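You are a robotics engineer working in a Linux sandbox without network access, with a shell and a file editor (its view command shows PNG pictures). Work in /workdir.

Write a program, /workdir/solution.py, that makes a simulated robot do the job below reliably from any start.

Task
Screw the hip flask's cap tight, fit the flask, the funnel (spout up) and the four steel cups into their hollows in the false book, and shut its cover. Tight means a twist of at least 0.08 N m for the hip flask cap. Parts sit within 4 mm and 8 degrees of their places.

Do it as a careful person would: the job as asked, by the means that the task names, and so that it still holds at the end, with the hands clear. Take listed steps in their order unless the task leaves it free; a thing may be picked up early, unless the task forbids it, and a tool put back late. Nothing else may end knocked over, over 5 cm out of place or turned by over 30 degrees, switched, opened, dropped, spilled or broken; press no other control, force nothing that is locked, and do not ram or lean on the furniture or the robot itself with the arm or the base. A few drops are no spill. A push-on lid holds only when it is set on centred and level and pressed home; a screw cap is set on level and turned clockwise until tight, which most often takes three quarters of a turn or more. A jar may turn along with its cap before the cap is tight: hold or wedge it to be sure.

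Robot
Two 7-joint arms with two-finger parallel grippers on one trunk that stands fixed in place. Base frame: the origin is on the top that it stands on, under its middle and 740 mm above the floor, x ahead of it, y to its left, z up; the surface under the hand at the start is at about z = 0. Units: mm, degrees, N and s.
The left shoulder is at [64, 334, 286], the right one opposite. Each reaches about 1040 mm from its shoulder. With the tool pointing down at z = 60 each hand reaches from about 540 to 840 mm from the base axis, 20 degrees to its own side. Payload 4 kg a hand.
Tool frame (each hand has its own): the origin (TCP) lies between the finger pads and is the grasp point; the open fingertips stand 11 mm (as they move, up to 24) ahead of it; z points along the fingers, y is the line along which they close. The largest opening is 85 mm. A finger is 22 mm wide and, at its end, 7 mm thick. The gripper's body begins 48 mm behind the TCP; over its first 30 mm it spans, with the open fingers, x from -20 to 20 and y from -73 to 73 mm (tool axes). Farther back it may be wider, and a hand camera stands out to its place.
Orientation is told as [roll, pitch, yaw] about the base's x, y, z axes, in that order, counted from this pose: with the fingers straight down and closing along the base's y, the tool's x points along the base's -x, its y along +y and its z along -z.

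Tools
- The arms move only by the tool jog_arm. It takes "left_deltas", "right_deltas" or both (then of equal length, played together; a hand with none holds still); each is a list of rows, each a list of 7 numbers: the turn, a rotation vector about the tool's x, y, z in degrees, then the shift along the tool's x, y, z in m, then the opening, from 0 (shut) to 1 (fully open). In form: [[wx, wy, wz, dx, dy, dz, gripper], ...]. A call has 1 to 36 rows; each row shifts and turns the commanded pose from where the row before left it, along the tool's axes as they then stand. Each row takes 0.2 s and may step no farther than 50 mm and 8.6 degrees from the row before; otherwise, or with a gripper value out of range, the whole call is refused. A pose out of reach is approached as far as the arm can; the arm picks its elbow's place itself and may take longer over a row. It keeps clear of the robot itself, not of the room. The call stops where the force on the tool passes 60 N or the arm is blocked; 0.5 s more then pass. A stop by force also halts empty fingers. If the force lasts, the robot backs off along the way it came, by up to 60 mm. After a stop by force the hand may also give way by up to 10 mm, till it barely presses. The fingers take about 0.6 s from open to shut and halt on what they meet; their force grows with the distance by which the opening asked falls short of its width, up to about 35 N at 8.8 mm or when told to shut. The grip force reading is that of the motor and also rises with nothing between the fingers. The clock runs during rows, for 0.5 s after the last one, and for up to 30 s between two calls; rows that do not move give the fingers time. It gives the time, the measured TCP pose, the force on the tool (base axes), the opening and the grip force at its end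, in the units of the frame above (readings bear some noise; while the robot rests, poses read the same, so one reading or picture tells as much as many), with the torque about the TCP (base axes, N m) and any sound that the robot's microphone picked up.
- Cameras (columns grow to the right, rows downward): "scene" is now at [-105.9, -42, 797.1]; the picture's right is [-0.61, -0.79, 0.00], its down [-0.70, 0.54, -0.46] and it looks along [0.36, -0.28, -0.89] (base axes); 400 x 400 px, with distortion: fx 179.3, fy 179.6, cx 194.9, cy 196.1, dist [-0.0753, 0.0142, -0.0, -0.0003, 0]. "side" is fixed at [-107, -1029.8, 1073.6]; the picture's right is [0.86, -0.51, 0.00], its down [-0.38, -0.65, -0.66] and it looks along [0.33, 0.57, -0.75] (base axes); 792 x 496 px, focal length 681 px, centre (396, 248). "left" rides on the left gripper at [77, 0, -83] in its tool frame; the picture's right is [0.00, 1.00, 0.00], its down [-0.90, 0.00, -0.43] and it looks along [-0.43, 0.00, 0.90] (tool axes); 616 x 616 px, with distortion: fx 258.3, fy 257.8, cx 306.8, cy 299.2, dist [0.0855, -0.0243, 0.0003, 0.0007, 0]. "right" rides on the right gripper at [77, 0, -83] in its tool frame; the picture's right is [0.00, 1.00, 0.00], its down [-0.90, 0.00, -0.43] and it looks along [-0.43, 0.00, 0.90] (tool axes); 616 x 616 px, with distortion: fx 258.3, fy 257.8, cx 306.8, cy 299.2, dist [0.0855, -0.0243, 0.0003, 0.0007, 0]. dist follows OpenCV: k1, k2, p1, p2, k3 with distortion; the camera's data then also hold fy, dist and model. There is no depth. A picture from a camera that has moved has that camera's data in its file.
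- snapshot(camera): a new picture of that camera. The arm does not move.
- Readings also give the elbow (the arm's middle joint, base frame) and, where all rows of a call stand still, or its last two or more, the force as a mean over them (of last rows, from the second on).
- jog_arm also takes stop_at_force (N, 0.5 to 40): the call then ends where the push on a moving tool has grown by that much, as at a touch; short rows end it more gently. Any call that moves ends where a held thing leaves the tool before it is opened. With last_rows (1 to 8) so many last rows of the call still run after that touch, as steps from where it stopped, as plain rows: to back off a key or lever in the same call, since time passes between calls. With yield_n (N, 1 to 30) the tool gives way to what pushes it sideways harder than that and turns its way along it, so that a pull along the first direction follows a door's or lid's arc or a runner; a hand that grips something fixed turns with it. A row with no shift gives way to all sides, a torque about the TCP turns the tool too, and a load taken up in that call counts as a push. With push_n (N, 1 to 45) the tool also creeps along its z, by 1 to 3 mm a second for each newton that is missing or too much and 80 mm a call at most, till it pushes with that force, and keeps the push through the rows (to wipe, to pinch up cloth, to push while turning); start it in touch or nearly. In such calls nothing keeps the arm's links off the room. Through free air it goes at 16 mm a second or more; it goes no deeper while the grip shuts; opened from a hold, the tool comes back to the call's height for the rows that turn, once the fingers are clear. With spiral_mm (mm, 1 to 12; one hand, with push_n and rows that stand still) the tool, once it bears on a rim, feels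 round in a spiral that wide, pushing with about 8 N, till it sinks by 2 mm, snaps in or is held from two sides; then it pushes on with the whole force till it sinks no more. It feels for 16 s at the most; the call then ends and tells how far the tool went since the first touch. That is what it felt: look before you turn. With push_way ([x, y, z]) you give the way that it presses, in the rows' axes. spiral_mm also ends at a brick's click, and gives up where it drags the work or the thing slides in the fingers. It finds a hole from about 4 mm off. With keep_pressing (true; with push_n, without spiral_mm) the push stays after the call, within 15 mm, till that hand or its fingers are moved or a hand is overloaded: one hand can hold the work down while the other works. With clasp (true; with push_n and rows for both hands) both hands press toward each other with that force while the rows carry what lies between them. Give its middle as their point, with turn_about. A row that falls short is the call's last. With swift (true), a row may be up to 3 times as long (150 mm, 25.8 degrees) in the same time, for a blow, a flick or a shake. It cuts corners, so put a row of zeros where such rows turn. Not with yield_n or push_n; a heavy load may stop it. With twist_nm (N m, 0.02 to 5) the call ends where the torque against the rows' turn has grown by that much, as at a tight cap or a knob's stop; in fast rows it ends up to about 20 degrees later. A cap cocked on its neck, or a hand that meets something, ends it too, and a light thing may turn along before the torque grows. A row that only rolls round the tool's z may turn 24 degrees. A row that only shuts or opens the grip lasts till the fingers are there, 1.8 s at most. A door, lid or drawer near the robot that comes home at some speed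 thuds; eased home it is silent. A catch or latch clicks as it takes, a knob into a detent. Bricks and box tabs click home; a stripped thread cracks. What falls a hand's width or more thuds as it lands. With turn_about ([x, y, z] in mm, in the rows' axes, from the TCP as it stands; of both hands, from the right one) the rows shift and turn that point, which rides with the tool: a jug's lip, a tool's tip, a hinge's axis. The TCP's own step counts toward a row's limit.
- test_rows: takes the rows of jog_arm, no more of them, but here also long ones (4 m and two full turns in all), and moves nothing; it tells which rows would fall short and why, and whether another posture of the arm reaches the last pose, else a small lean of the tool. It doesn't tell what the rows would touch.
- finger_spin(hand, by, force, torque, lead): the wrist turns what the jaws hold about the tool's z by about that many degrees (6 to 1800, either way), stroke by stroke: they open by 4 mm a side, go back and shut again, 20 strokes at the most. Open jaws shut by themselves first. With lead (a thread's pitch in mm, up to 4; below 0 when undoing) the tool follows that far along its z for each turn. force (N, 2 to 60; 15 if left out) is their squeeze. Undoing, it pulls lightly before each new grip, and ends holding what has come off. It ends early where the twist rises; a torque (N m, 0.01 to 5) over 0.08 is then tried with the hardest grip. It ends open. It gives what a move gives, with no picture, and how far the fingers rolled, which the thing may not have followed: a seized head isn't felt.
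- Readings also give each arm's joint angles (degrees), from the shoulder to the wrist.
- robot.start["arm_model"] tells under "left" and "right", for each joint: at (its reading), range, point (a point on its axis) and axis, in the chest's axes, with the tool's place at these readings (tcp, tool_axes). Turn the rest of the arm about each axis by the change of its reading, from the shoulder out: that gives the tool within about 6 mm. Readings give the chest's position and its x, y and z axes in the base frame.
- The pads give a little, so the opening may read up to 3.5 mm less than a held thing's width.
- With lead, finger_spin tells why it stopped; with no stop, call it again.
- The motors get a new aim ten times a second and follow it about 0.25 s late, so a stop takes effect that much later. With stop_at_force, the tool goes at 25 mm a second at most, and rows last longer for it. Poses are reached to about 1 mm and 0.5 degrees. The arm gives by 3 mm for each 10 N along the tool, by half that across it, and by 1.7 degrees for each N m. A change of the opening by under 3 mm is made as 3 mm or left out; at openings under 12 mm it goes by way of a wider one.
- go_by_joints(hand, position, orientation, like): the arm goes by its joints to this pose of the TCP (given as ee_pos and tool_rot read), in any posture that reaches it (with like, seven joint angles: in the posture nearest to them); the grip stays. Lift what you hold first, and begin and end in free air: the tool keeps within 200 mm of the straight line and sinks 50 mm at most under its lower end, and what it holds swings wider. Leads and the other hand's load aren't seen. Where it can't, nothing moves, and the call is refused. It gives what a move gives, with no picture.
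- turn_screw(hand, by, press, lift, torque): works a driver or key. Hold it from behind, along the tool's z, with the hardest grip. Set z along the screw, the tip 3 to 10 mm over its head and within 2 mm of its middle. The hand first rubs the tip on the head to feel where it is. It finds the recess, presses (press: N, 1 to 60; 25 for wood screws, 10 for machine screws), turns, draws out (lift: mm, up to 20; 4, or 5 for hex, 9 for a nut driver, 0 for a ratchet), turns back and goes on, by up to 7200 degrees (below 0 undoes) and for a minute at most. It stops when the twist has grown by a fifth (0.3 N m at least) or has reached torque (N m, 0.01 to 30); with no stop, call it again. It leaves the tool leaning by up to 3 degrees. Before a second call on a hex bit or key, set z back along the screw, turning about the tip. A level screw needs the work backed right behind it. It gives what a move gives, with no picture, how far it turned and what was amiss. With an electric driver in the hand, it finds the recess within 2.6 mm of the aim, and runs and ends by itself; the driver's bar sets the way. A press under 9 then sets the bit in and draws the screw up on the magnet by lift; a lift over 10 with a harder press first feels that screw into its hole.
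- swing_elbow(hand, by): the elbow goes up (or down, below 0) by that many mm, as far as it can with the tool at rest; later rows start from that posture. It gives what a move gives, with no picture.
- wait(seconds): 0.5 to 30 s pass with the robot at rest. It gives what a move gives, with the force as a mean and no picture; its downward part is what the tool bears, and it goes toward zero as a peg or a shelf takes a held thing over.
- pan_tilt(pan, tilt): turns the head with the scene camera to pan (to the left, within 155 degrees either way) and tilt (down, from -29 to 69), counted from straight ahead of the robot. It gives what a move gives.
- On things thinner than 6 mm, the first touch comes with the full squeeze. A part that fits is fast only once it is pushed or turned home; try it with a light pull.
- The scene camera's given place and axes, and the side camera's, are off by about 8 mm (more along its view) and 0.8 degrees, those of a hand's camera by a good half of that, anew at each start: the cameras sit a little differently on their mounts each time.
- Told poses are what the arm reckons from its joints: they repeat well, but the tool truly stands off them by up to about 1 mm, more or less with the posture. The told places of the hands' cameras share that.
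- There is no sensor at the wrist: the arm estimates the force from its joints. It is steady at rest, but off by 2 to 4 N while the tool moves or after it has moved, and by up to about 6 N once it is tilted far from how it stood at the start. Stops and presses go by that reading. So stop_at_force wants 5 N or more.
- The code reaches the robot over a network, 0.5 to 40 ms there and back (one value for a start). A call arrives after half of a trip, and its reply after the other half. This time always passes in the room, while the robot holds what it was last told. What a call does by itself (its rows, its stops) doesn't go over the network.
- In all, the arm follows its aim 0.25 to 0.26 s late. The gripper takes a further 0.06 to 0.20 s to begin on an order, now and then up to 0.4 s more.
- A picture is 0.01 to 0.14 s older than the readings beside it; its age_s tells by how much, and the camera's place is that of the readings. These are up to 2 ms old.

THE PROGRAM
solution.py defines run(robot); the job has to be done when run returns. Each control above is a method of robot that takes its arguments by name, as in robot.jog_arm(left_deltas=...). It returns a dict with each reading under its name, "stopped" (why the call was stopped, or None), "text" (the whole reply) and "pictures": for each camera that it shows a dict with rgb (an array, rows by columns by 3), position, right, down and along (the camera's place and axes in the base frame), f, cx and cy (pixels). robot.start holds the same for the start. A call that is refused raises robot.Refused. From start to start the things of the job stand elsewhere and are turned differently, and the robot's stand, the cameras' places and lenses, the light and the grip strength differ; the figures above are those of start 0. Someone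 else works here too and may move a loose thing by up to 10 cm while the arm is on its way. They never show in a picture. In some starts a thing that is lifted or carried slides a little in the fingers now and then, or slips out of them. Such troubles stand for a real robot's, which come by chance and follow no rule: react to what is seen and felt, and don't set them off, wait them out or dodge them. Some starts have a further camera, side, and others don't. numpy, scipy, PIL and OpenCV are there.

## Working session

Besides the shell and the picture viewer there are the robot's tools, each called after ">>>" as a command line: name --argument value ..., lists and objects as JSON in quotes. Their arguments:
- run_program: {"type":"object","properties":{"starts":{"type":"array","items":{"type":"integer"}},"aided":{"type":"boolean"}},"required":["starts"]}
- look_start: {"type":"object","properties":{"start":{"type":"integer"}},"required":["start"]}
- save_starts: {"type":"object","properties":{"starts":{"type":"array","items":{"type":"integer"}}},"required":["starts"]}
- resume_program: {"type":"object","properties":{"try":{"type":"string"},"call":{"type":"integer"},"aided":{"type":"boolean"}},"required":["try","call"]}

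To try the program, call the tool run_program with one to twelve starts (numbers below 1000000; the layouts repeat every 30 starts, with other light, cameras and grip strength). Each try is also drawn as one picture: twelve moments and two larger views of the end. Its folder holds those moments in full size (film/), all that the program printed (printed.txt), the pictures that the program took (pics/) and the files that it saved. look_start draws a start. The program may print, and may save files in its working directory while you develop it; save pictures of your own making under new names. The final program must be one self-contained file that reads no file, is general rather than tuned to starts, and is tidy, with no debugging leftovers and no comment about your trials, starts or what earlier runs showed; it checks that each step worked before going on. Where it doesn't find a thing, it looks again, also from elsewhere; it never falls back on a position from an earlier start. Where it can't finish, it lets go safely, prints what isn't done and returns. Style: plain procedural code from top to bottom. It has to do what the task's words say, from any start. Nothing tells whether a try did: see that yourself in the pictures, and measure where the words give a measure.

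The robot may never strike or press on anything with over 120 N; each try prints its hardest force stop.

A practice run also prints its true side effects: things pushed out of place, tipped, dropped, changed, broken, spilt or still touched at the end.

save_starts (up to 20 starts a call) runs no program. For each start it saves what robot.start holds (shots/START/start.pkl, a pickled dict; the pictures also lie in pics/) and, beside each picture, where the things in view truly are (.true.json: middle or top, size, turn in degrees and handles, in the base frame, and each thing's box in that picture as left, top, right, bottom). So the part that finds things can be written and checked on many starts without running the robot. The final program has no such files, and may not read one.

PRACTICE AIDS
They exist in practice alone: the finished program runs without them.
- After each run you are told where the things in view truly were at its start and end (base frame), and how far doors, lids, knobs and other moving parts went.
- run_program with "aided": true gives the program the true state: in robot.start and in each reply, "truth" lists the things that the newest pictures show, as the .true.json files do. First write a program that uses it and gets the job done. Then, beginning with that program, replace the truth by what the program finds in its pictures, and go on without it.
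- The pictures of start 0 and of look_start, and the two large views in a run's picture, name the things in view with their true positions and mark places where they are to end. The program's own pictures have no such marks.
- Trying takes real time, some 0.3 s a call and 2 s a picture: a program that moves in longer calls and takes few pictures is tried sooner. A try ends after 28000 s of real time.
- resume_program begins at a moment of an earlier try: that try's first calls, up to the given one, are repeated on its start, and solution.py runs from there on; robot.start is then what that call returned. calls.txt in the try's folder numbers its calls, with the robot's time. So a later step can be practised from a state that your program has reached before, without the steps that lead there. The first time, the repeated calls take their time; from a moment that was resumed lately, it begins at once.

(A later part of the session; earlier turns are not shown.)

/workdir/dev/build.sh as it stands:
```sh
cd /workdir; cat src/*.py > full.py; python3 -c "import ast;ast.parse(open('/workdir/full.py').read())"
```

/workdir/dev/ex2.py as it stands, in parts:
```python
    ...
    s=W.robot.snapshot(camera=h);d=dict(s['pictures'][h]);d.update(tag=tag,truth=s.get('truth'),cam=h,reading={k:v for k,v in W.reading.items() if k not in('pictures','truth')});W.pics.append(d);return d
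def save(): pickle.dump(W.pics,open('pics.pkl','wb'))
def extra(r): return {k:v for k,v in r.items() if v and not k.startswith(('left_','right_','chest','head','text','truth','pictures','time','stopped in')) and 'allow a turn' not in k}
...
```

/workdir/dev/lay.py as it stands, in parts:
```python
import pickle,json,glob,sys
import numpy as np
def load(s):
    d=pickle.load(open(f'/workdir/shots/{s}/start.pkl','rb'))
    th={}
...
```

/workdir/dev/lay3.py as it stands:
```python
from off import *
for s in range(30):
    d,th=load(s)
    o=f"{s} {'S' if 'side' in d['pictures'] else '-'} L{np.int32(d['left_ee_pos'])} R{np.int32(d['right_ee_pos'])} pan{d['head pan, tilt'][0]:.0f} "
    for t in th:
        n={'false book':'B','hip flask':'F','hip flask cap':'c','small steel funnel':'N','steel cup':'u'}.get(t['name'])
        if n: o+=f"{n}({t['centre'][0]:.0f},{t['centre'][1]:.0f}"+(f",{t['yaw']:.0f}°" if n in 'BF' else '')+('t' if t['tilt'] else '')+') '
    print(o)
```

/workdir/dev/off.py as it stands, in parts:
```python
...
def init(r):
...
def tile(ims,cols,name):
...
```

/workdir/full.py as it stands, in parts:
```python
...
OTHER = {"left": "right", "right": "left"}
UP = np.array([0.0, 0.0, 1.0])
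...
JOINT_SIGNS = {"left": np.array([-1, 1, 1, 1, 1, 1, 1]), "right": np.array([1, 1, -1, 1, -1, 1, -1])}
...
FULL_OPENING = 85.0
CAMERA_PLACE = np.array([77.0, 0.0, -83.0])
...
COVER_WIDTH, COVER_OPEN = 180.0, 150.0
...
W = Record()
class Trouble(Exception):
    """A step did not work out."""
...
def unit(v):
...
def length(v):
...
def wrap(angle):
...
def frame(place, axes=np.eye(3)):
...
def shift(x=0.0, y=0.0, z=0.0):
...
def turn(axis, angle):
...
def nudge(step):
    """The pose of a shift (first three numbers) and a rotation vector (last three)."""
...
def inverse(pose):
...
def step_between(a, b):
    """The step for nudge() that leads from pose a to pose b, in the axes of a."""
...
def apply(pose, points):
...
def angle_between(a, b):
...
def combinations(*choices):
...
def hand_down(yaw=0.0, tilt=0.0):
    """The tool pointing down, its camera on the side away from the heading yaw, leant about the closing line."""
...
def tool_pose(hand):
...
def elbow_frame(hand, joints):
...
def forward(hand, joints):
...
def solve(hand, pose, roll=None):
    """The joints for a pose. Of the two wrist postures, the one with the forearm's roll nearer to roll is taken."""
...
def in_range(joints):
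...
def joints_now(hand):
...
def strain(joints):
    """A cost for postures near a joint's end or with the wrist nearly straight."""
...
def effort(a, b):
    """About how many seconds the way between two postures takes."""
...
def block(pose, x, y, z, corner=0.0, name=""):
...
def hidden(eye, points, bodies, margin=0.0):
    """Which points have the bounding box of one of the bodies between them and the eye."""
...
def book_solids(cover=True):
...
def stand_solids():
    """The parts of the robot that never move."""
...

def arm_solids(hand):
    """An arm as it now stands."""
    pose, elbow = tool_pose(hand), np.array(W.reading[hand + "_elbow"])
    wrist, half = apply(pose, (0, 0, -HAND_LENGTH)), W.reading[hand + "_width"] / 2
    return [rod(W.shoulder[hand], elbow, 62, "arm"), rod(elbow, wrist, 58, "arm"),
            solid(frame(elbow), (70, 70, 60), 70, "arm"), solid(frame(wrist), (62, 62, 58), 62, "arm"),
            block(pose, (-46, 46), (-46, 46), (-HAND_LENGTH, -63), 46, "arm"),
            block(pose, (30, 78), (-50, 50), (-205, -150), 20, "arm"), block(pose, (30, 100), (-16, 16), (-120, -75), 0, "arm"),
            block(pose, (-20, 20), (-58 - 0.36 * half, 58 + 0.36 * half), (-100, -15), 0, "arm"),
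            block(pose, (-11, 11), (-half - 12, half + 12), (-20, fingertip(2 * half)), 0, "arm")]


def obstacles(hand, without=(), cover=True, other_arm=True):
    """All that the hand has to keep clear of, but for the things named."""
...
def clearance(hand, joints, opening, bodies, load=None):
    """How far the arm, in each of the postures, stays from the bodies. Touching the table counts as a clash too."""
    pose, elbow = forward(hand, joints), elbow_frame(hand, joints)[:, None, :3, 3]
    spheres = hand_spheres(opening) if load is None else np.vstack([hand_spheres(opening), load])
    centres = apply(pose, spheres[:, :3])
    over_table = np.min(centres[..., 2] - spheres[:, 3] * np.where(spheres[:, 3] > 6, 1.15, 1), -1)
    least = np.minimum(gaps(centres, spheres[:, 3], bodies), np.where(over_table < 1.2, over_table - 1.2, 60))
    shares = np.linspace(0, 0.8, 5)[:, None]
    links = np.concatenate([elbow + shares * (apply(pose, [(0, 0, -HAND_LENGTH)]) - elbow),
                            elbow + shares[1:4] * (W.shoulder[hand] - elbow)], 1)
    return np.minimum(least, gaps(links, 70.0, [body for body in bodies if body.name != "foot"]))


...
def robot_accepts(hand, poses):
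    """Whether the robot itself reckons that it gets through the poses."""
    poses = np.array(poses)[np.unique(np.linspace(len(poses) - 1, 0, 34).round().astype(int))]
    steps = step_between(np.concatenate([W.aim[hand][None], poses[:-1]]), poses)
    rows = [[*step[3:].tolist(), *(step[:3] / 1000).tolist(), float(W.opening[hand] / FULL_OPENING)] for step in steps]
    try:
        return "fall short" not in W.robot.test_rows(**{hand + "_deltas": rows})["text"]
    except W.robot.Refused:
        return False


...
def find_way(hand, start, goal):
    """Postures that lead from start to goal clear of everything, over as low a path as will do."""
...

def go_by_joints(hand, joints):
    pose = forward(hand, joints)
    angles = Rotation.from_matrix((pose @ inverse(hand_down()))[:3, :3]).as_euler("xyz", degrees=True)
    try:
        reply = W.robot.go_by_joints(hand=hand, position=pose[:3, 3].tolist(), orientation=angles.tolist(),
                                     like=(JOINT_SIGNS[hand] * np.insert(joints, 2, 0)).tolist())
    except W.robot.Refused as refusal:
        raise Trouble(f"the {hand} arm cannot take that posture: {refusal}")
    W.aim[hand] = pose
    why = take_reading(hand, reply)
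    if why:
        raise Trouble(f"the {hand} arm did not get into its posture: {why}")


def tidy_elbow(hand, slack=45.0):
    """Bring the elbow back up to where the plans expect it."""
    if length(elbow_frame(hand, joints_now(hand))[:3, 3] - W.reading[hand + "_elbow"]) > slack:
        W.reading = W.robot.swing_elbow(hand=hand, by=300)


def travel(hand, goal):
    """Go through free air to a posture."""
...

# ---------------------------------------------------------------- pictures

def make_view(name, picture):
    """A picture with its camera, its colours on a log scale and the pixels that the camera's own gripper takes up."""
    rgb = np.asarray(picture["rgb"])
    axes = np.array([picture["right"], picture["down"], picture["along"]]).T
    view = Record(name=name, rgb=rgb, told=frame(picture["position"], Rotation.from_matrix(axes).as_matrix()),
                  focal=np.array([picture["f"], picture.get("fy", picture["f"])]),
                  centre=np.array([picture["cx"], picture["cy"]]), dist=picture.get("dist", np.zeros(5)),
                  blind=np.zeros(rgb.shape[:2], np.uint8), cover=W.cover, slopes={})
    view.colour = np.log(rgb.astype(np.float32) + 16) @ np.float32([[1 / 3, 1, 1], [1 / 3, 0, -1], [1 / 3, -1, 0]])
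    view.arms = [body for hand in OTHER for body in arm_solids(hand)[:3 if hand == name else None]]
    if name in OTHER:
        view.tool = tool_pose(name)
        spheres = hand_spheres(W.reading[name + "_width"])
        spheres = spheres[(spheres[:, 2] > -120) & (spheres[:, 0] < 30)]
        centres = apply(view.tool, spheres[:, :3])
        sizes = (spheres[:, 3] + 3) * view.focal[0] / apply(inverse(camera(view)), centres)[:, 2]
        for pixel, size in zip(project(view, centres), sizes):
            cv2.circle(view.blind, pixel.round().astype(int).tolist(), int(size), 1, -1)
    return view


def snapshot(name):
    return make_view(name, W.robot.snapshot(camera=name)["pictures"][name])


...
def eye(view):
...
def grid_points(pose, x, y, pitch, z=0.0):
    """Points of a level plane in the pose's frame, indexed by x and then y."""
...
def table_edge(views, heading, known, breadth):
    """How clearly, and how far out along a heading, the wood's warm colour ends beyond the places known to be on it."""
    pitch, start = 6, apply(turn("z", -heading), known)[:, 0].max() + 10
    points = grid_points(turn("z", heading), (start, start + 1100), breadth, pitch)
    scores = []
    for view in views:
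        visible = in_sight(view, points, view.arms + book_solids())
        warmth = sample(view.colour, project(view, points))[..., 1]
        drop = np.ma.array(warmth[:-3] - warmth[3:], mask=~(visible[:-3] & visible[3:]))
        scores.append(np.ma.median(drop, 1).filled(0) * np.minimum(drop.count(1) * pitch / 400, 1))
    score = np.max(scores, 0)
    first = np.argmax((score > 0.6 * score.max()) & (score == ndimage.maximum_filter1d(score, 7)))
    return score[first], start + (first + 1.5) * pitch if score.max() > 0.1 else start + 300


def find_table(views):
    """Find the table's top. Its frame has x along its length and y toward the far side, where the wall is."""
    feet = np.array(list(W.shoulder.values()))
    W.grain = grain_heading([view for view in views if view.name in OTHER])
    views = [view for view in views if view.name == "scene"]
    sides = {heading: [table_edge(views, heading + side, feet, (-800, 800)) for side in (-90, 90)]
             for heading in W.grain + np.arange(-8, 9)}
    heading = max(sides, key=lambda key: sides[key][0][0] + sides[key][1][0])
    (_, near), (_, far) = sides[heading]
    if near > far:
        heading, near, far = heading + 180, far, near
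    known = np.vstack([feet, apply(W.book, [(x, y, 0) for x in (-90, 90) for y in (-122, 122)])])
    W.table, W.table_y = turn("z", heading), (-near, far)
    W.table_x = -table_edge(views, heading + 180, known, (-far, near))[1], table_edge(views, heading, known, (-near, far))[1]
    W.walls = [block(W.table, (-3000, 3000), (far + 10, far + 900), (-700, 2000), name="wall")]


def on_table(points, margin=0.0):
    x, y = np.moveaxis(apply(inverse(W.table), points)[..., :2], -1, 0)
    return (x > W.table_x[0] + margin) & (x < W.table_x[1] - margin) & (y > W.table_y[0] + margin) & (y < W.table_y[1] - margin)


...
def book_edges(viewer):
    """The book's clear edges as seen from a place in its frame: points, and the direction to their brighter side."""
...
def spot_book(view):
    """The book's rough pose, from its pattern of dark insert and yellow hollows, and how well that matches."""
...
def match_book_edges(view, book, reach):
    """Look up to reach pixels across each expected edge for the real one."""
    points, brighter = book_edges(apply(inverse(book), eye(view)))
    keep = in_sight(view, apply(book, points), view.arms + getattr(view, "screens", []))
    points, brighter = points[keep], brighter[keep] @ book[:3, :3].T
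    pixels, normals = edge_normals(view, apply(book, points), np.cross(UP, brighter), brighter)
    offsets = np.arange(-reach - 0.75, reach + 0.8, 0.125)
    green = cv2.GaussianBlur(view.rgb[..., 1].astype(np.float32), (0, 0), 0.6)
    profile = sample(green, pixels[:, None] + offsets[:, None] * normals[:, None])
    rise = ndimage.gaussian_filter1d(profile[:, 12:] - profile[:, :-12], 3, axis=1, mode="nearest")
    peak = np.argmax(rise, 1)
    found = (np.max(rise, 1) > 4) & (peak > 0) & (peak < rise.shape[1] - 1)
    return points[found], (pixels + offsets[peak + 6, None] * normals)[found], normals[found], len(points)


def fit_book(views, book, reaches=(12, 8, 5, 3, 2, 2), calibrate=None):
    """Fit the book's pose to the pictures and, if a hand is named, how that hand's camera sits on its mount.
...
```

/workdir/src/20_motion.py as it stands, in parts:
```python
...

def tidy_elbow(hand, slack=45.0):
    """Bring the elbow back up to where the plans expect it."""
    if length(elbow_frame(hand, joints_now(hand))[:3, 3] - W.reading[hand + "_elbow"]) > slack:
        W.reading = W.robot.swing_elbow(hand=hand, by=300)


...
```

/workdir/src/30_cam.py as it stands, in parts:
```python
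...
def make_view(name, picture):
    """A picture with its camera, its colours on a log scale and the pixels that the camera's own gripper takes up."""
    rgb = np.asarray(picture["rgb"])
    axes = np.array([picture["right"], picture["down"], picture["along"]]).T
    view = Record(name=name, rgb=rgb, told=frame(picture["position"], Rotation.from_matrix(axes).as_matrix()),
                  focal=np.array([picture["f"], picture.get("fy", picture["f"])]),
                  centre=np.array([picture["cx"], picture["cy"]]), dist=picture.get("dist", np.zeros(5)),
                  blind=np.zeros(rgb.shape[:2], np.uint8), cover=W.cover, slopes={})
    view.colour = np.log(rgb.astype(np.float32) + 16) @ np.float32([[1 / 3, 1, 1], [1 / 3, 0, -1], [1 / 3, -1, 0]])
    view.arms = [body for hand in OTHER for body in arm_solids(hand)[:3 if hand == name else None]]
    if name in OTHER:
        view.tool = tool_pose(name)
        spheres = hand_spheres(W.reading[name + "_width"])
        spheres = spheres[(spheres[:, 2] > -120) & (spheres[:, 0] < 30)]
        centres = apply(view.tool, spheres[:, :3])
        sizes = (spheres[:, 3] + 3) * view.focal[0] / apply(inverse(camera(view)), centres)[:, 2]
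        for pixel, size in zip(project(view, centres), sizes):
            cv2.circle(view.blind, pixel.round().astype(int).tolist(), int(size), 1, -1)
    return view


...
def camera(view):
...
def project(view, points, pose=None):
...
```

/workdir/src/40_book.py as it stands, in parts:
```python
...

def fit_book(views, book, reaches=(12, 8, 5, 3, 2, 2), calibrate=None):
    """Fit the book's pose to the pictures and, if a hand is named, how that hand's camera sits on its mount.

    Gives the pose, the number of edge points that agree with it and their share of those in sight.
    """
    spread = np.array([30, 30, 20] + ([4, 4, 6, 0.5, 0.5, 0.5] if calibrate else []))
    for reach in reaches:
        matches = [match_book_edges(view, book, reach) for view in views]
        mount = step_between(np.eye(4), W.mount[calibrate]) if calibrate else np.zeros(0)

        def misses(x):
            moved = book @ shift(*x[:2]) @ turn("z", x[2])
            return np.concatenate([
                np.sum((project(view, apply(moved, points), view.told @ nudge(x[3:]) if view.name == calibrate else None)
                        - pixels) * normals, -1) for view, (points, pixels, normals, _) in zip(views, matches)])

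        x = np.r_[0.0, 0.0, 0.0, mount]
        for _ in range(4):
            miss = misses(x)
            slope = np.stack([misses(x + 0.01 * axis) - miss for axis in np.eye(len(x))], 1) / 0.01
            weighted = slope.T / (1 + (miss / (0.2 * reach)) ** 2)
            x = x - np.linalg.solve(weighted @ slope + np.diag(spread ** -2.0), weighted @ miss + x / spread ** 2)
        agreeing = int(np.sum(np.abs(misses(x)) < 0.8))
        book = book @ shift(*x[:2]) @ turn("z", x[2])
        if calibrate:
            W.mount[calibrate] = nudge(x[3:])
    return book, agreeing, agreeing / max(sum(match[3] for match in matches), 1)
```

View /workdir/v/a.png

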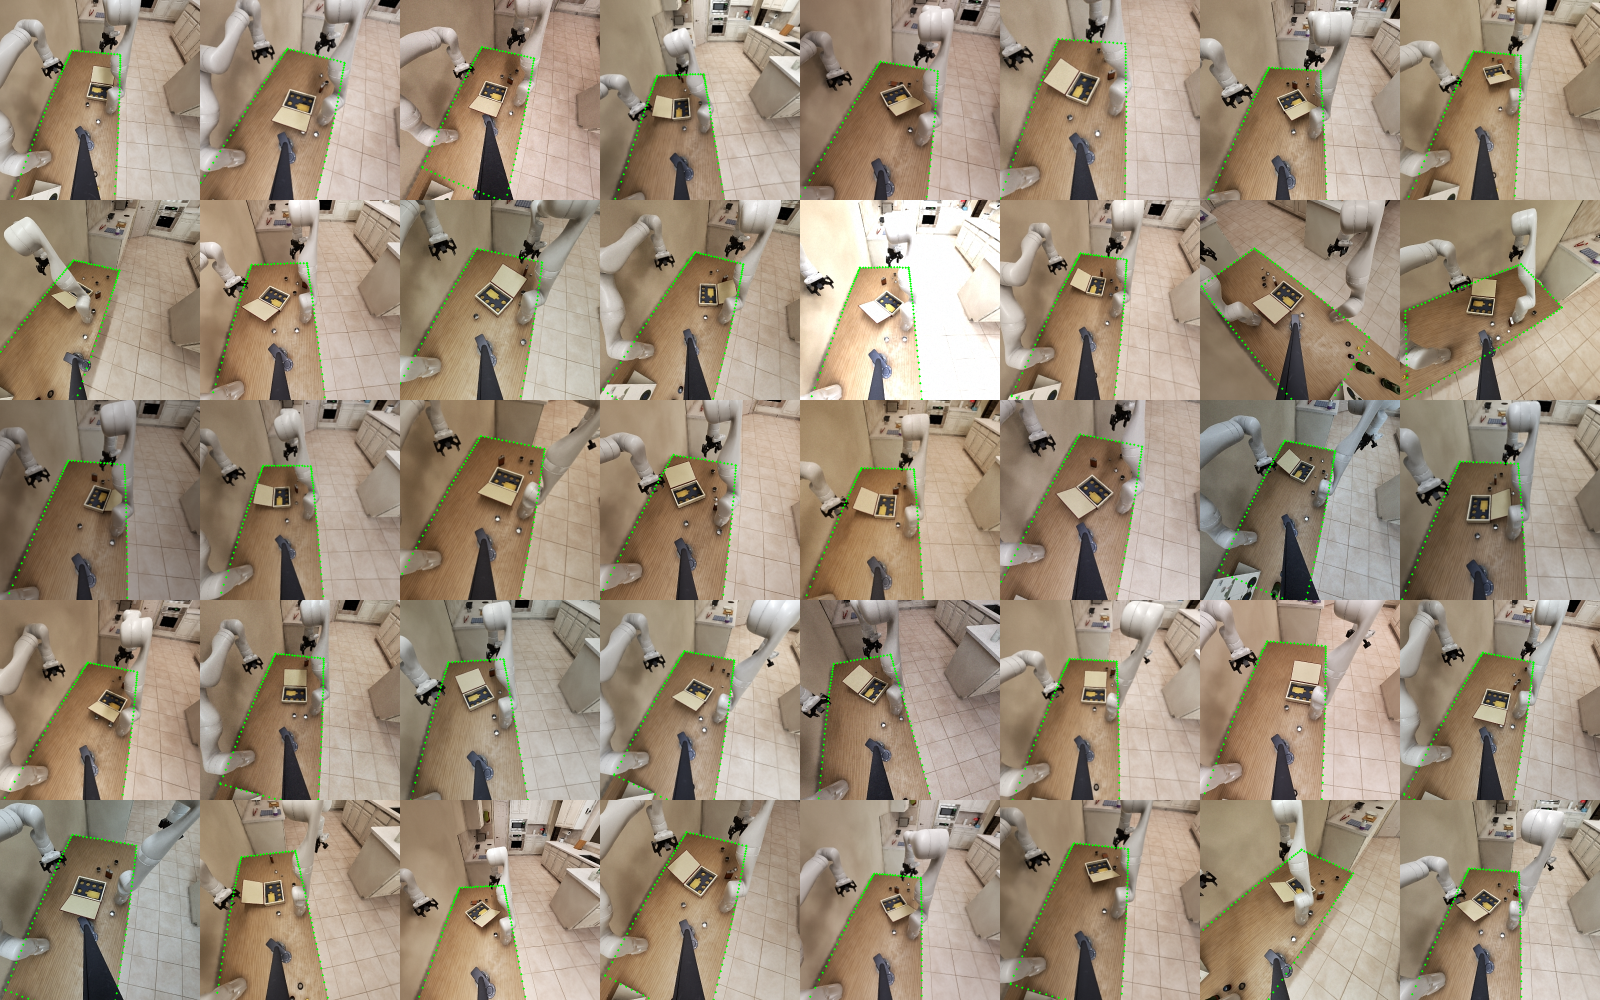

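```bash
cd /workdir
python3 - <<'E'
s=open('src/10_geom.py').read()
s=s.replace('''def arm_solids(hand):
    """An arm as it now stands."""
    pose, elbow = tool_pose(hand), np.array(W.reading[hand + "_elbow"])
''','''def arm_solids(hand, joints=None):
    """An arm in a posture, or else as it now stands."""
    pose, elbow = tool_pose(hand), np.array(W.reading[hand + "_elbow"])
    if joints is not None:
        pose, elbow = forward(hand, joints), elbow_frame(hand, joints)[:3, 3]
''')
s=s.replace('''[body for body in bodies if body.name != "foot"]))''','''[body for body in bodies if body.name not in ("foot", "unseen")]))''')
open('src/10_geom.py','w').write(s)
s=open('src/30_cam.py').read()
a=s.index('    known = np.vstack([feet');b=s.index('def on_table')
s=s[:a]+'''    corners = apply(W.book, [(x, y, 0) for x in (-90, 90) for y in (-122, 122)])
    W.table, W.table_y = turn("z", heading), (-near, far)
    if apply(inverse(W.table), W.book[:3, 3])[0] > 0:
        W.table_x, unseen = (-110, table_edge(views, heading, corners, (-near, far))[1]), (-2000, -220)
    else:
        W.table_x, unseen = (-table_edge(views, heading + 180, corners, (-far, near))[1], 110), (220, 2000)
    W.walls = [block(W.table, (-3000, 3000), (far + 10, far + 900), (-700, 2000), name="wall"),
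               block(W.table, unseen, (-near, far), (0, 290), name="unseen")]


'''+s[b:]
s=s.replace('''"""Find the table's top. Its frame has x along its length and y toward the far side, where the wall is."""''','''"""Find the part of the table from the trunk to the book's end of it, and fence off the wall and the other part.

    The table's frame has x along its length and y toward the far side, where the wall is.
    """''')
s=s.replace("slopes={}","fields={}")
open('src/30_cam.py','w').write(s)
E
cat > src/60_look.py <<'E'
# ---------------------------------------------------------------- looking about

def go_to_best(hand, joints, costs, what):
    """Travel to the cheapest of the postures to which there is a way."""
    for index in np.argsort(costs)[:12]:
        if np.isfinite(costs[index]) and find_way(hand, joints_now(hand), joints[index]) is not None:
            return travel(hand, joints[index])
    raise Trouble(f"the {hand} hand cannot get {what}")


def posture_costs(hand, poses, berth=20.0):
    """The joints for poses in free air and the cost of going there, which is infinite where the arm cannot be."""
    joints, costs = solve(hand, poses), np.full(len(poses), np.inf)
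    able = in_range(joints)
    if able.any():
        load = None if W.held[hand] is None else load_spheres(W.held[hand])
        room = clearance(hand, joints[able], W.reading[hand + "_width"], obstacles(hand), load)
        costs[able] = np.where(room > berth, effort(joints_now(hand), joints[able]) + strain(joints[able]), np.inf)
    return joints, costs


def hovering(hand, radii, heights, yaws):
    """Poses all round an arm's foot, with the tool pointing down."""
    heading, radius, height, yaw = combinations(np.arange(-150, 151, 15), radii, heights, yaws)
    return shift(*W.shoulder[hand][:2]) @ turn("z", heading) @ shift(radius, 0, height) @ hand_down(yaw)


def park(hand):
    """Draw an arm in and turn it away from the work."""
    if W.parked[hand] is W.aim[hand]:
        return
    poses = hovering(hand, (185,), (340,), (-90, 0, 90))
    joints, costs = posture_costs(hand, poses)
    places = apply(poses, [(0, 0, 0), CAMERA_PLACE])[..., :2]
    work = [W.book[:2, 3], W.shoulder[OTHER[hand]][:2] / 2]
    away = np.min([length(places - place).min(1) for place in work], 0)
    go_to_best(hand, joints, costs - np.minimum(away, 450) / 25, "out of the way")
    W.parked[hand] = W.aim[hand]


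def look(hand):
    W.views.append(snapshot(hand))
    return W.views[-1]


def look_at(hand, point, distance, unlike=(), without=(), apart=28.0):
    """Take a picture of a point, from another direction and with the hand turned otherwise than in the views unlike."""
    yaw, tilt, aside, scale = combinations(np.arange(0, 360, 20), (-40, -20, 0, 20, 40), (-0.45, 0, 0.45), (1, 1.3, 1.7))
    rays = unit(np.stack([np.full_like(aside, -0.43), aside, np.full_like(aside, 0.9)], -1))
    poses = frame(point) @ hand_down(yaw, tilt) @ frame(-CAMERA_PLACE - (distance * scale)[:, None] * rays)
    joints, costs = posture_costs(hand, poses)
    eyes = apply(poses, CAMERA_PLACE)
    costs += 4 * scale + np.abs(aside) + np.abs(tilt) / 25 + np.maximum(angle_between(eyes - point, UP) - 45, 0) / 6
    for offset in [(0, 0, 0), (16, 0, 0), (-16, 0, 0), (0, 16, 0), (0, -16, 0)]:
        costs += 4 * hidden(eyes, point + offset, obstacles(hand, without))
    for view in unlike:
        costs += np.maximum(apart - angle_between(eyes - point, eye(view) - point), 0) / 3
        costs += np.maximum(2.5 * apart - angle_between(poses[:, :3, 1], view.tool[:3, 1]), 0) / 12
    go_to_best(hand, joints, costs, "a view")
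    return look(hand)


def find_book(views):
    """Find the book afresh in whichever picture shows it best. Tells whether one did."""
    (match, book), view = max(((spot_book(view), view) for view in views), key=lambda found: found[0][0])
    if match > 0.55:
        W.book = fit_book([view], book)[0] if view.name in OTHER else book
    return match > 0.55


def calibrate(hand):
    """Measure the book's pose and the camera's seat on the hand together, from pictures with the hand turned."""
    for _ in range(3):
        views = []
        for _ in range(3):
            views.append(look_at(hand, apply(W.book, (0, 0, 25)), 270, views))
        if find_book(views[-1:]) or find_book(views):
            W.book = fit_book(views, W.book, calibrate=hand)[0]
            if min(fit_book([view], W.book, (2,))[2] for view in views) > 0.5:
                W.calibrated.add(hand)
                return
            W.mount[hand] = np.eye(4)
    raise Trouble(f"the {hand} camera's pictures of the book do not agree")


def use(hand):
    """Make a hand the one at work."""
    if W.held[OTHER[hand]] is None:
        park(OTHER[hand])
    if hand not in W.calibrated:
        calibrate(hand)


def covered(pose, cells, bodies):
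    """Which cells of the table a hand's camera sees well from each of the tool poses."""
    eyes = apply(pose, [CAMERA_PLACE])
    x, y, z = np.moveaxis(apply(inverse(pose @ frame(CAMERA_PLACE) @ turn("y", -25.5)), cells), -1, 0)
    good = (np.abs(y) < 1.0 * z) & (x < 0.95 * z) & (x > -0.08 * z) & (length(cells - eyes) < 520)
    return good & (angle_between(eyes - cells, UP) < 52) & ~hidden(eyes, cells, bodies)


def survey(hand, cells, earlier=()):
    """Take pictures till the hand has seen the cells of the table from two places, as far as it can."""
    poses = hovering(hand, (240, 380, 520, 640), (230,), np.arange(0, 360, 45))
    bodies = book_solids() + stand_solids() + arm_solids(OTHER[hand])
    sees, views = covered(poses, cells, bodies), list(earlier)
    for _ in range(9):
        wanted = np.maximum(2 - sum((covered(view.tool, cells, view.screens) for view in views), np.zeros(len(cells))), 0)
        gain = sees @ wanted
        for view in views:
            gain[length(apply(poses, CAMERA_PLACE) - eye(view)) < 100] = 0
        joints, costs = posture_costs(hand, poses)
        costs = np.where(gain > 3 + len(cells) / 100, (costs + 3) / np.maximum(gain, 1), np.inf)
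        if np.isinf(costs).all():
            break
        go_to_best(hand, joints, costs, "a view of the table")
        views.append(look(hand))
    return views


def table_cells(pitch=30, z=12.0):
    return grid_points(W.table, np.add(W.table_x, (20, -10)), np.add(W.table_y, (20, -10)), pitch, z).reshape(-1, 3)


def find_workplace():
    """Find the book and the table, turning the head if need be."""
    views = [make_view(name, W.robot.start["pictures"][name]) for name in ("scene", "left", "right")]
    pan, tilt = W.reading["head pan, tilt"]
    for further in (45, -45, 90, -90, None):
        if find_book(views):
            return find_table(views)
        if further is None:
            raise Trouble("the book is not to be seen")
        W.reading = W.robot.pan_tilt(pan=float(np.clip(pan + further, -150, 150)), tilt=tilt)
        views.append(snapshot("scene"))


E
cat > src/90_run.py <<'E'
# ---------------------------------------------------------------- the job

def begin(robot):
    W.robot, W.reading = robot, robot.start
    W.shoulder = {"left": np.array([60, 330, 285.8]), "right": np.array([60, -330, 285.8])}
    W.head = np.array([-150.0, -20.0, 800.0])
    W.aim = {hand: tool_pose(hand) for hand in OTHER}
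    W.opening = {hand: FULL_OPENING for hand in OTHER}
    W.mount = {hand: np.eye(4) for hand in OTHER}
    W.held, W.parked = dict.fromkeys(OTHER), dict.fromkeys(OTHER)
    W.things, W.walls, W.clutter, W.views, W.calibrated = [], [], [], [], set()
    W.book, W.cover = None, COVER_OPEN


E
python3 - <<'E'
s=open('/workdir/src/30_cam.py').read()
s=s.replace('''    view.arms = [body for hand in OTHER for body in arm_solids(hand)[:3 if hand == name else None]]
''','''    view.screens = [body for hand in OTHER for body in arm_solids(hand)[:3 if hand == name else None]]
    view.screens += [body for body in stand_solids() if body.name != "head"] + book_solids()
''').replace("view.arms + book_solids()","view.screens + book_solids()")
open('/workdir/src/30_cam.py','w').write(s)
s=open('/workdir/src/40_book.py').read()
s=s.replace('view.arms + getattr(view, "screens", [])','[body for body in view.screens if body.name != "book"]')
open('/workdir/src/40_book.py','w').write(s)
E
sh dev/build.sh
cat > dev/rec.py <<'E'
# dev wrapper: records every picture with readings, truth and program state
import sys,pickle,time,traceback; sys.path.insert(0,'/workdir')
import full
from full import *
np.set_printoptions(precision=1,suppress=True,linewidth=170)
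PICS=[];TRUTH={}
def yaw_of(T): return np.degrees(np.arctan2(T[1,0],T[0,0]))
class Spy:
    def __init__(s,r): s.r=r;s.start=r.start;s.Refused=r.Refused
    def __getattr__(s,n):
        def f(**k):
            try: o=getattr(s.r,n)(**k)
            except s.Refused as e: print('   REFUSED',n,e);raise
            if n=='test_rows' and 'fall short' in o['text']: print('   TEST',len(list(k.values())[0]),o['text'][-200:].replace('\n',' '))
            if n in('go_by_joints','swing_elbow'): print('  ',n,k['hand'],W.reading['time'],'->',o['time'])
            if n=='snapshot':
                d=dict(o['pictures'][k['camera']]);d['rgb']=cv2.imencode('.png',np.asarray(d['rgb']))[1]
                d.update(cam=k['camera'],truth=o.get('truth'),reading={a:b for a,b in W.reading.items() if a not in('pictures','truth','arm_model')},
                  book=W.book,cover=W.cover,tag=[f.name for f in traceback.extract_stack()[-6:-2]],things=pickle.dumps(W.things))
                PICS.append(d);W.truth=o.get('truth')
            return o
        return f
def save():
    pickle.dump((PICS,{k:getattr(W,k) for k in('mount','table','table_x','table_y','grain','walls','book') if hasattr(W,k)}),open('pics.pkl','wb'))
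def guarded(main,robot):
    t=time.time()
    try: main(Spy(robot))
    except Exception: print(traceback.format_exc()[-900:])
    save();print('real',round(time.time()-t),'sim',W.reading['time'])
E
cat > solution.py <<'E'
import sys; sys.path.insert(0,'/workdir/dev')
from rec import *
def run(robot): guarded(main,robot)
def main(robot):
    begin(robot);find_workplace()
    W.clutter=[block(W.table,W.table_x,W.table_y,(0,112),name='unseen')]
    h=min(OTHER,key=lambda h:length(W.shoulder[h]-W.book[:3,3]))
    use(h)
    b=[t for t in W.truth if t['name']=='false book'][0]
    print(W.reading['time'],'book err',W.book[:2,3]-b['centre'][:2],wrap(yaw_of(W.book)-b['yaw']).round(2),step_between(np.eye(4),W.mount[h]).round(2),[(step_between(W.book,f[0])[[0,1,5]],f[1],round(f[2],2)) for f in[fit_book([v],W.book,(2,2)) for v in W.views]])
    survey(h,table_cells(),W.views);print(W.reading['time'],len(W.views),W.reading[OTHER[h]+'_ee_pos'])
E
sed -i 's/costs += 4 \* hidden(eyes, point + offset, obstacles(hand, without))/costs += 4 * hidden(eyes, point + offset, [body for body in obstacles(hand, without) if body.name != "unseen"])/' src/60_look.py; sh dev/build.sh
```

```text
(no output)
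```

>>> run_program --starts '[0,7]' --aided true

```text
start 0: the program ran to its end; ended at 29 s after 25 calls; force stops 0; side effects: none; picture: runs/011_start0/film.png
truly, at the start (base frame, mm): false book middle [253.0, -363.0, 24.0], turned 132.0 degrees; hip flask middle [402.0, -581.0, 53.0], turned 138.0 degrees; small steel funnel middle [264.0, -544.0, 19.0], turned 124.0 degrees; steel cup middle [380.0, -655.0, 18.0], turned -179.0 degrees; steel cup middle [510.0, -587.0, 18.0], turned 32.0 degrees; steel cup middle [32.0, -166.0, 18.0], turned -54.0 degrees; steel cup middle [218.0, -184.0, 18.0], turned -63.0 degrees; hip flask cap middle [452.0, -644.0, 8.0], turned 30.0 degrees; book cover middle [365.0, -488.0, 94.0], turned to 150.0 degrees (shut 0.0, open 150.0)
truly, at the end (base frame, mm): false book middle [253.0, -363.0, 24.0], turned 132.0 degrees; hip flask middle [402.0, -581.0, 53.0], turned 138.0 degrees; small steel funnel middle [264.0, -544.0, 19.0], turned 124.0 degrees; steel cup middle [380.0, -655.0, 18.0], turned -179.0 degrees; steel cup middle [510.0, -587.0, 18.0], turned 32.0 degrees; steel cup middle [32.0, -166.0, 18.0], turned -54.0 degrees; steel cup middle [218.0, -184.0, 18.0], turned -63.0 degrees; hip flask cap middle [452.0, -644.0, 8.0], turned 30.0 degrees; book cover middle [365.0, -488.0, 94.0], turned to 150.0 degrees (shut 0.0, open 150.0)
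truly, parts that move: book cover turns from 0 (shut) to 150 (open) degrees: 150 at the start, 150 to 150 on the way, 150 at the end
   swing_elbow right 15.1 -> 15.9
   swing_elbow right 17.3 -> 18.1
24.2 book err [ 0.8 -1.3] -0.08 [-0.8 -3.5 21.6  0.  -0.3 -0.2] [(array([-0.8,  0.5,  0. ]), 217, 0.96), (array([-0.3, -0.2,  0. ]), 202, 0.92), (array([ 0. , -0.2,  0.1]), 253, 0.86), (array([-0.1,  0. ,  0. ]), 290, 0.92), (array([ 0.1, -0.1, -0. ]), 325, 0.98), (array([ 0. ,  0.1, -0. ]), 299, 0.97)]
    survey(h,table_cells(),W.views);print(W.reading['time'],len(W.views),W.reading[OTHER[h]+'_ee_pos'])
    ~~~~~~^^^^^^^^^^^^^^^^^^^^^^^^^
  File "/workdir/full.py", line 794, in survey
    views.append(look(hand))
                 ~~~~^^^^^^
  File "/workdir/full.py", line 719, in look
    W.views.append(snapshot(hand))
                   ~~~~~~~~^^^^^^
  File "/workdir/full.py", line 468, in snapshot
    return make_view(name, W.robot.snapshot(camera=name)["pictures"][name])
  File "/workdir/full.py", line 463, in make_view
    cv2.circle(view.blind, pixel.round().astype(int).tolist(), int(size), 1, -1)
    ~~~~~~~~~~^^^^^^^^^^^^^^^^^^^^^^^^^^^^^^^^^^^^^^^^^^^^^^^^^^^^^^^^^^^^^^^^^^
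cv2.error: OpenCV(4.12.0) /io/opencv/modules/imgproc/src/drawing.cpp:1912: error: (-215:Assertion failed) radius >= 0 && thickness <= MAX_THICKNESS && 0 <= shift && shift <= XY_SHIFT in function 'circle'


real 33 sim 29.1

start 7: the program ran to its end; ended at 59 s after 46 calls; force stops 0; side effects: none; picture: runs/011_start7/film.png
truly, at the start (base frame, mm): false book middle [523.0, -479.0, 24.0], turned -18.0 degrees; hip flask middle [644.0, -656.0, 10.0], turned 69.0 degrees; small steel funnel middle [442.0, -734.0, 19.0], turned -126.0 degrees; steel cup middle [435.0, -619.0, 18.0], turned 51.0 degrees; steel cup middle [726.0, -597.0, 18.0], turned 35.0 degrees; steel cup middle [141.0, -508.0, 18.0], turned 130.0 degrees; steel cup middle [118.0, -255.0, 18.0], turned -142.0 degrees; hip flask cap middle [551.0, -755.0, 9.0], turned 84.0 degrees; book cover middle [363.0, -427.0, 94.0], turned to 150.0 degrees (shut 0.0, open 150.0)
truly, at the end (base frame, mm): false book middle [523.0, -479.0, 24.0], turned -18.0 degrees; hip flask middle [644.0, -656.0, 10.0], turned 69.0 degrees; small steel funnel middle [442.0, -734.0, 19.0], turned -126.0 degrees; steel cup middle [435.0, -619.0, 18.0], turned 51.0 degrees; steel cup middle [726.0, -597.0, 18.0], turned 35.0 degrees; steel cup middle [141.0, -508.0, 18.0], turned 130.0 degrees; steel cup middle [118.0, -255.0, 18.0], turned -142.0 degrees; hip flask cap middle [551.0, -755.0, 9.0], turned 84.0 degrees
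truly, parts that move: book cover turns from 0 (shut) to 150 (open) degrees: 150 at the start, 150 to 150 on the way, 150 at the end
   swing_elbow right 10.9 -> 12.1
   swing_elbow right 15.2 -> 16.3
16.3 book err [-1.2  0.3] 0.08 [-0.5  1.6 -0.  -0.1  0.3  0.2] [(array([-0.,  0., -0.]), 293, 1.0), (array([0.1, 0. , 0. ]), 289, 0.98), (array([-0., -0.,  0.]), 313, 0.96)]
   swing_elbow right 21.3 -> 22.6
   swing_elbow right 24.4 -> 25.2
   swing_elbow right 26.6 -> 28.2
   swing_elbow right 57.8 -> 59.0
59.0 12 [220.6, 237.5, 339.9]
real 60 sim 59.0
```

```bash
df -h /workdir | tail -1
```

```text
/dev/vda        252G  1.9G   80G   3% /
```

```bash
cd /workdir && cat >> dev/off.py <<'E'
def loadrun(path,upto=None):
    if not path.startswith('/'): path=glob.glob(f'/workdir/runs/{path}')[0]
    P,S=pickle.load(open(path+'/pics.pkl','rb'));init(P[0]['reading']);W.__dict__.update(S);V=[]
    mount=W.mount
    for d in P[:upto]:
        d['rgb']=cv2.imdecode(d['rgb'],1);W.reading=d['reading'];W.cover=d['cover'];W.book=d['book']
        v=make_view(d['cam'],d);v.truth=d['truth'];v.tag=d['tag'];v.reading=d['reading'];v.things=d['things'];v.book=d['book'];V.append(v)
    W.views=V;W.book=S['book'] if upto is None else W.book;return V
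def small(v,n=300): return cv2.resize(v.rgb[...,::-1],(n,n),interpolation=cv2.INTER_AREA)
E
python3 - <<'E'
s=open('/workdir/src/30_cam.py').read()
s=s.replace("/ apply(inverse(camera(view)), centres)[:, 2]","/ np.maximum(apply(inverse(camera(view)), centres)[:, 2], 30)").replace("(spheres[:, 2] > -120)","(spheres[:, 2] > -100)")
open('/workdir/src/30_cam.py','w').write(s)
E
sh dev/build.sh; cd dev; python3 - <<'E'
from off import *
V=loadrun('011_start0');ims=[]
for v in V[:6]:
    im=v.rgb[...,::-1].copy();im[v.blind>0,0]+=60
    pts,_=book_edges(apply(inverse(W.book),eye(v)))
    for p in project(v,apply(W.book,pts)): cv2.circle(im,p.round().astype(int).tolist(),1,(0,255,0),-1)
    ims.append(cv2.resize(im,(500,500),interpolation=cv2.INTER_AREA));print(v.reading['time'],v.reading['right_ee_pos'],v.reading['right_tool_rot'],JOINT_SIGNS['right']*v.reading['right_joint angles'],solve('right',v.tool),apply(inverse(v.tool),v.told[:3,3]))
tile(ims,3,'a')
V=loadrun('011_start7')
for v in V: print(v.reading['time'],v.reading['right_ee_pos'],v.reading['right_tool_rot'],JOINT_SIGNS['right']*v.reading['right_joint angles'],solve('right',v.tool))
E
```

```text
8.6 [332.2, -430.5, 163.4] [0.1, 0.2, 60.1] [ -7.4   9.9 -14.8 126.6   3.3  44.   95.5] [-20.1  10.1 126.2  -0.3  43.8 100. ] [ 76.8  -0.2 -83.5]
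11.7 [344.8, -283.7, 163.4] [0.1, 0.2, 140.1] [  4.1  10.    5.8 126.4  -1.7  43.7  51.1] [  9.5   9.8 126.6  -0.3  43.6  49.6] [ 77.1  -0.2 -83.4]
15.9 [297.4, -271.0, 162.1] [0.1, -20.2, -120.3] [  8.   18.6  24.  121.5 -19.2  61.2 -15.4] [ 27.5  16.7 122.1 -12.5  59.1 -24.1] [ 76.9   0.1 -83.4]
18.1 [299.5, -282.8, 161.7] [0.1, -20.2, -120.3] [  6.4  18.2  23.4 122.  -19.7  60.6 -17.2] [ 25.5  16.4 122.7 -13.3  58.5 -25.5] [ 76.8   0.5 -83.7]
21.2 [290.6, -375.4, 184.7] [-0.1, 0.0, 159.8] [-15.3   0.5   3.7 132.   -0.   47.5   8.6] [-11.3   0.4 132.1   0.1  47.5   8.8] [ 77.2   0.2 -83.6]
24.2 [247.6, -401.1, 185.2] [-0.3, 0.0, 80.2] [-21.9  -4.7   0.5 136.7   0.2  47.8  78.3] [-20.8  -4.7 136.7   0.1  47.7  78.9] [ 77.   -0.1 -83.4]
7.8 [488.3, -506.4, 185.3] [0.2, 0.2, 40.2] [-21.5  27.8  -1.5  93.5   0.7  59.  116.6] [-22.3  27.8  93.5  -0.1  59.  117.5]
12.1 [538.0, -515.2, 185.6] [0.0, 0.0, 119.9] [-24.8  33.7   5.6  83.2  -3.4  63.3  41.6] [-21.2  33.5  83.3   0.   63.2  38.9]
16.3 [555.1, -467.5, 186.0] [0.0, -0.2, -159.8] [-24.7  34.9  15.2  82.3  -9.7  64.3 -28. ] [-15.5  33.7  82.8  -0.1  63.6 -35.6]
22.6 [427.2, -231.7, 229.9] [0.0, -0.1, -75.2] [ -7.2  16.9  28.2 103.9  -9.2  61.4 -80.4] [ 15.1  14.6 104.7  -0.1  60.7 -89.7]
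25.2 [329.0, -61.6, 230.0] [0.0, -0.2, -90.0] [ 20.9  17.4  30.8 103.8 -10.2  61.7 -34.6] [ 45.1  14.7 104.6  -0.2  60.9 -44.9]
28.2 [250.9, -0.9, 229.9] [0.0, -0.1, -74.9] [ 49.2  15.3  13.3 104.2  -4.   61.  -41.2] [ 59.9  14.7 104.6  -0.1  60.8 -45.1]
33.4 [700.1, -330.6, 229.7] [-0.1, -0.2, -134.8] [  1.7  50.9  -5.5  41.3   4.2  88.1 -47.1] [ -0.   51.   41.   -0.1  88.2 -45.2]
36.3 [614.5, -650.6, 230.2] [0.0, 0.1, 149.8] [-23.6  51.  -20.1  42.1  15.5  88.6  -6.6] [-30.   50.8  41.5  -0.   87.7   0.2]
40.6 [267.9, -449.4, 229.6] [-0.1, -0.1, 15.1] [ 14.8  -6.5 -41.4 126.8  -5.1  58.  141.2] [-29.9  -3.8 125.8  -0.   57.8 135. ]
50.7 [157.7, 36.8, 229.9] [-0.2, 0.0, -14.8] [ 58.2  16.1  21.1 104.1  -6.5  61.2 -83.5] [ 75.1  14.6 104.6  -0.   61.  -90.1]
53.9 [60.1, -91.1, 229.8] [0.1, -0.1, 0.3] [ 60.7  -3.6  27.  125.1   1.8  58.1 -93.5] [ 90.1  -3.9 125.8  -0.1  57.9 -90.1]
59.0 [-147.2, -210.8, 230.2] [0.1, 0.0, -29.9] [ 66.3 -11.1  70.6 124.2  12.   60.1 -19.6] [150.2  -3.8 125.7  -0.1  58.1   0.2]
```

View /workdir/v/a.png

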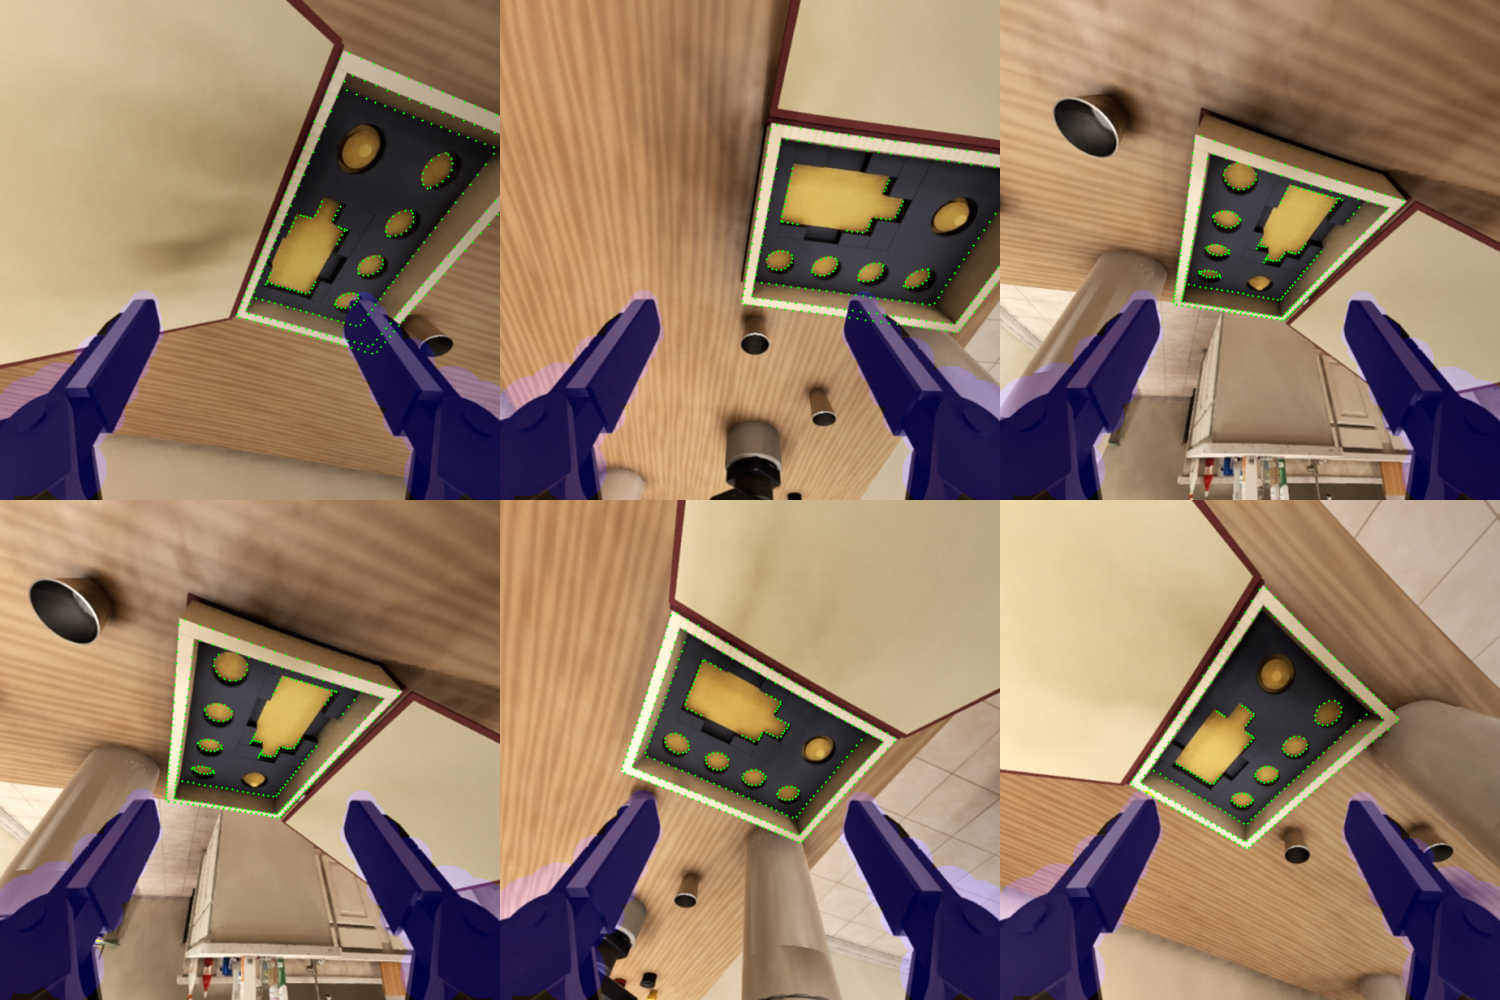

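```bash
cd /workdir && python3 - <<'E'
s=open('src/40_book.py').read()
s=s.replace("reaches=(12, 8, 5, 3, 2, 2)","reaches=(16, 12, 10, 8, 6, 4, 3, 2, 2)").replace("[4, 4, 6, 0.5, 0.5, 0.5]","[4, 4, 12, 0.4, 0.4, 0.4]")
s=s.replace("weighted = slope.T / (1 + (miss / (0.2 * reach)) ** 2)","weighted = slope.T / ((0.3 * reach) ** 2 + 2 * miss ** 2)")
open('src/40_book.py','w').write(s)
s=open('src/20_motion.py').read()
s=s.replace("slack=45.0","slack=70.0")
open('src/20_motion.py','w').write(s)
E
sh dev/build.sh; cd dev; cat > t2.py <<'E'
from off import *
rng=np.random.default_rng(0)
for run in('011_start0','011_start7'):
    V=loadrun(run)[:3];true=[camera(v) for v in V];B=W.book
    for dz in(-35,-25,-15,0,15,25,35):
        m=nudge(np.r_[rng.normal(0,5,2),dz,rng.normal(0,.4,3)])
        for v,c in zip(V,true): v.told=c@inverse(m)
        W.mount['right']=np.eye(4);t=time.time()
        sp=[spot_book(v) for v in V]
        ok=find_book(V);b,n,sh=fit_book(V,W.book,calibrate='right')
        print(dz,np.round([s[0] for s in sp],2).tolist(),n,round(sh,2),step_between(B,b)[[0,1,5]],step_between(m,W.mount['right']),round(time.time()-t,1))
E
python3 t2.py | sed 's/0000[0-9]*//g; s/9999[0-9]*//g'
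```

```text
-35 [0.40, 0.43, 0.51] 154 0.23 [-6.2 -2.2  0.3] [-0.6 -3.5 28.1 -1.9 -0.4 -0.5] 0.8
-25 [0.51, 0.55, 0.55] 700 0.92 [-0.2  0.3 -0. ] [ 0.9  1.3 -0.3  0.2 -0.1 -0. ] 0.9
-15 [0.64, 0.67, 0.6] 700 0.92 [-0.2  0.3 -0.1] [ 1.   1.5 -0.3  0.2 -0.2 -0. ] 0.9
0 [0.81, 0.81, 0.76] 700 0.92 [-0.2  0.3 -0. ] [ 0.9  1.4 -0.3  0.2 -0.1 -0. ] 0.9
15 [0.81, 0.81, 0.77] 700 0.92 [-0.2  0.3 -0. ] [ 0.9  1.4 -0.3  0.2 -0.1 -0. ] 1.0
25 [0.70, 0.68, 0.70] 218 0.25 [9.7 4.5 2.2] [ 0.9 -4.4 -8.  -0.7  1.1 -1.7] 0.9
35 [0.63, 0.62, 0.64] 202 0.24 [ 3.2  2.2 -0.7] [  2.3  -1.4 -21.2   0.6   0.1   0.6] 1.0
-35 [0.56, 0.50, 0.47] 227 0.25 [-0.8 -3.8  0.3] [-8.4 -0.5 23.9 -0.1 -0.3 -0.5] 0.9
-25 [0.62, 0.6, 0.56] 302 0.36 [-10.7  -4.6  -0.2] [ 5.7 -6.7  5.6 -0.3 -0.   0.1] 0.9
-15 [0.73, 0.68, 0.67] 890 0.98 [-0.   0.   0.1] [-0.2 -0.1  0.  -0.   0.  -0.1] 0.9
0 [0.81, 0.79, 0.77] 888 0.98 [ 0.  -0.  -0.5] [ 1.   0.1 -0.   0.  -0.2  0.5] 0.9
15 [0.81, 0.77, 0.77] 889 0.98 [ 0. -0. -0.] [-0.1 -0.  -0.  -0.   0.   0. ] 1.0
25 [0.70, 0.6, 0.68] 220 0.24 [11.3 15.1  0.2] [ -1.4  -0.6 -32.5   0.    0.2  -0.1] 1.0
35 [0.68, 0.67, 0.66] 888 0.98 [ 0.1 -0.1 -0.9] [ 1.8 -0.1  0.  -0.  -0.4  0.8] 1.0
```

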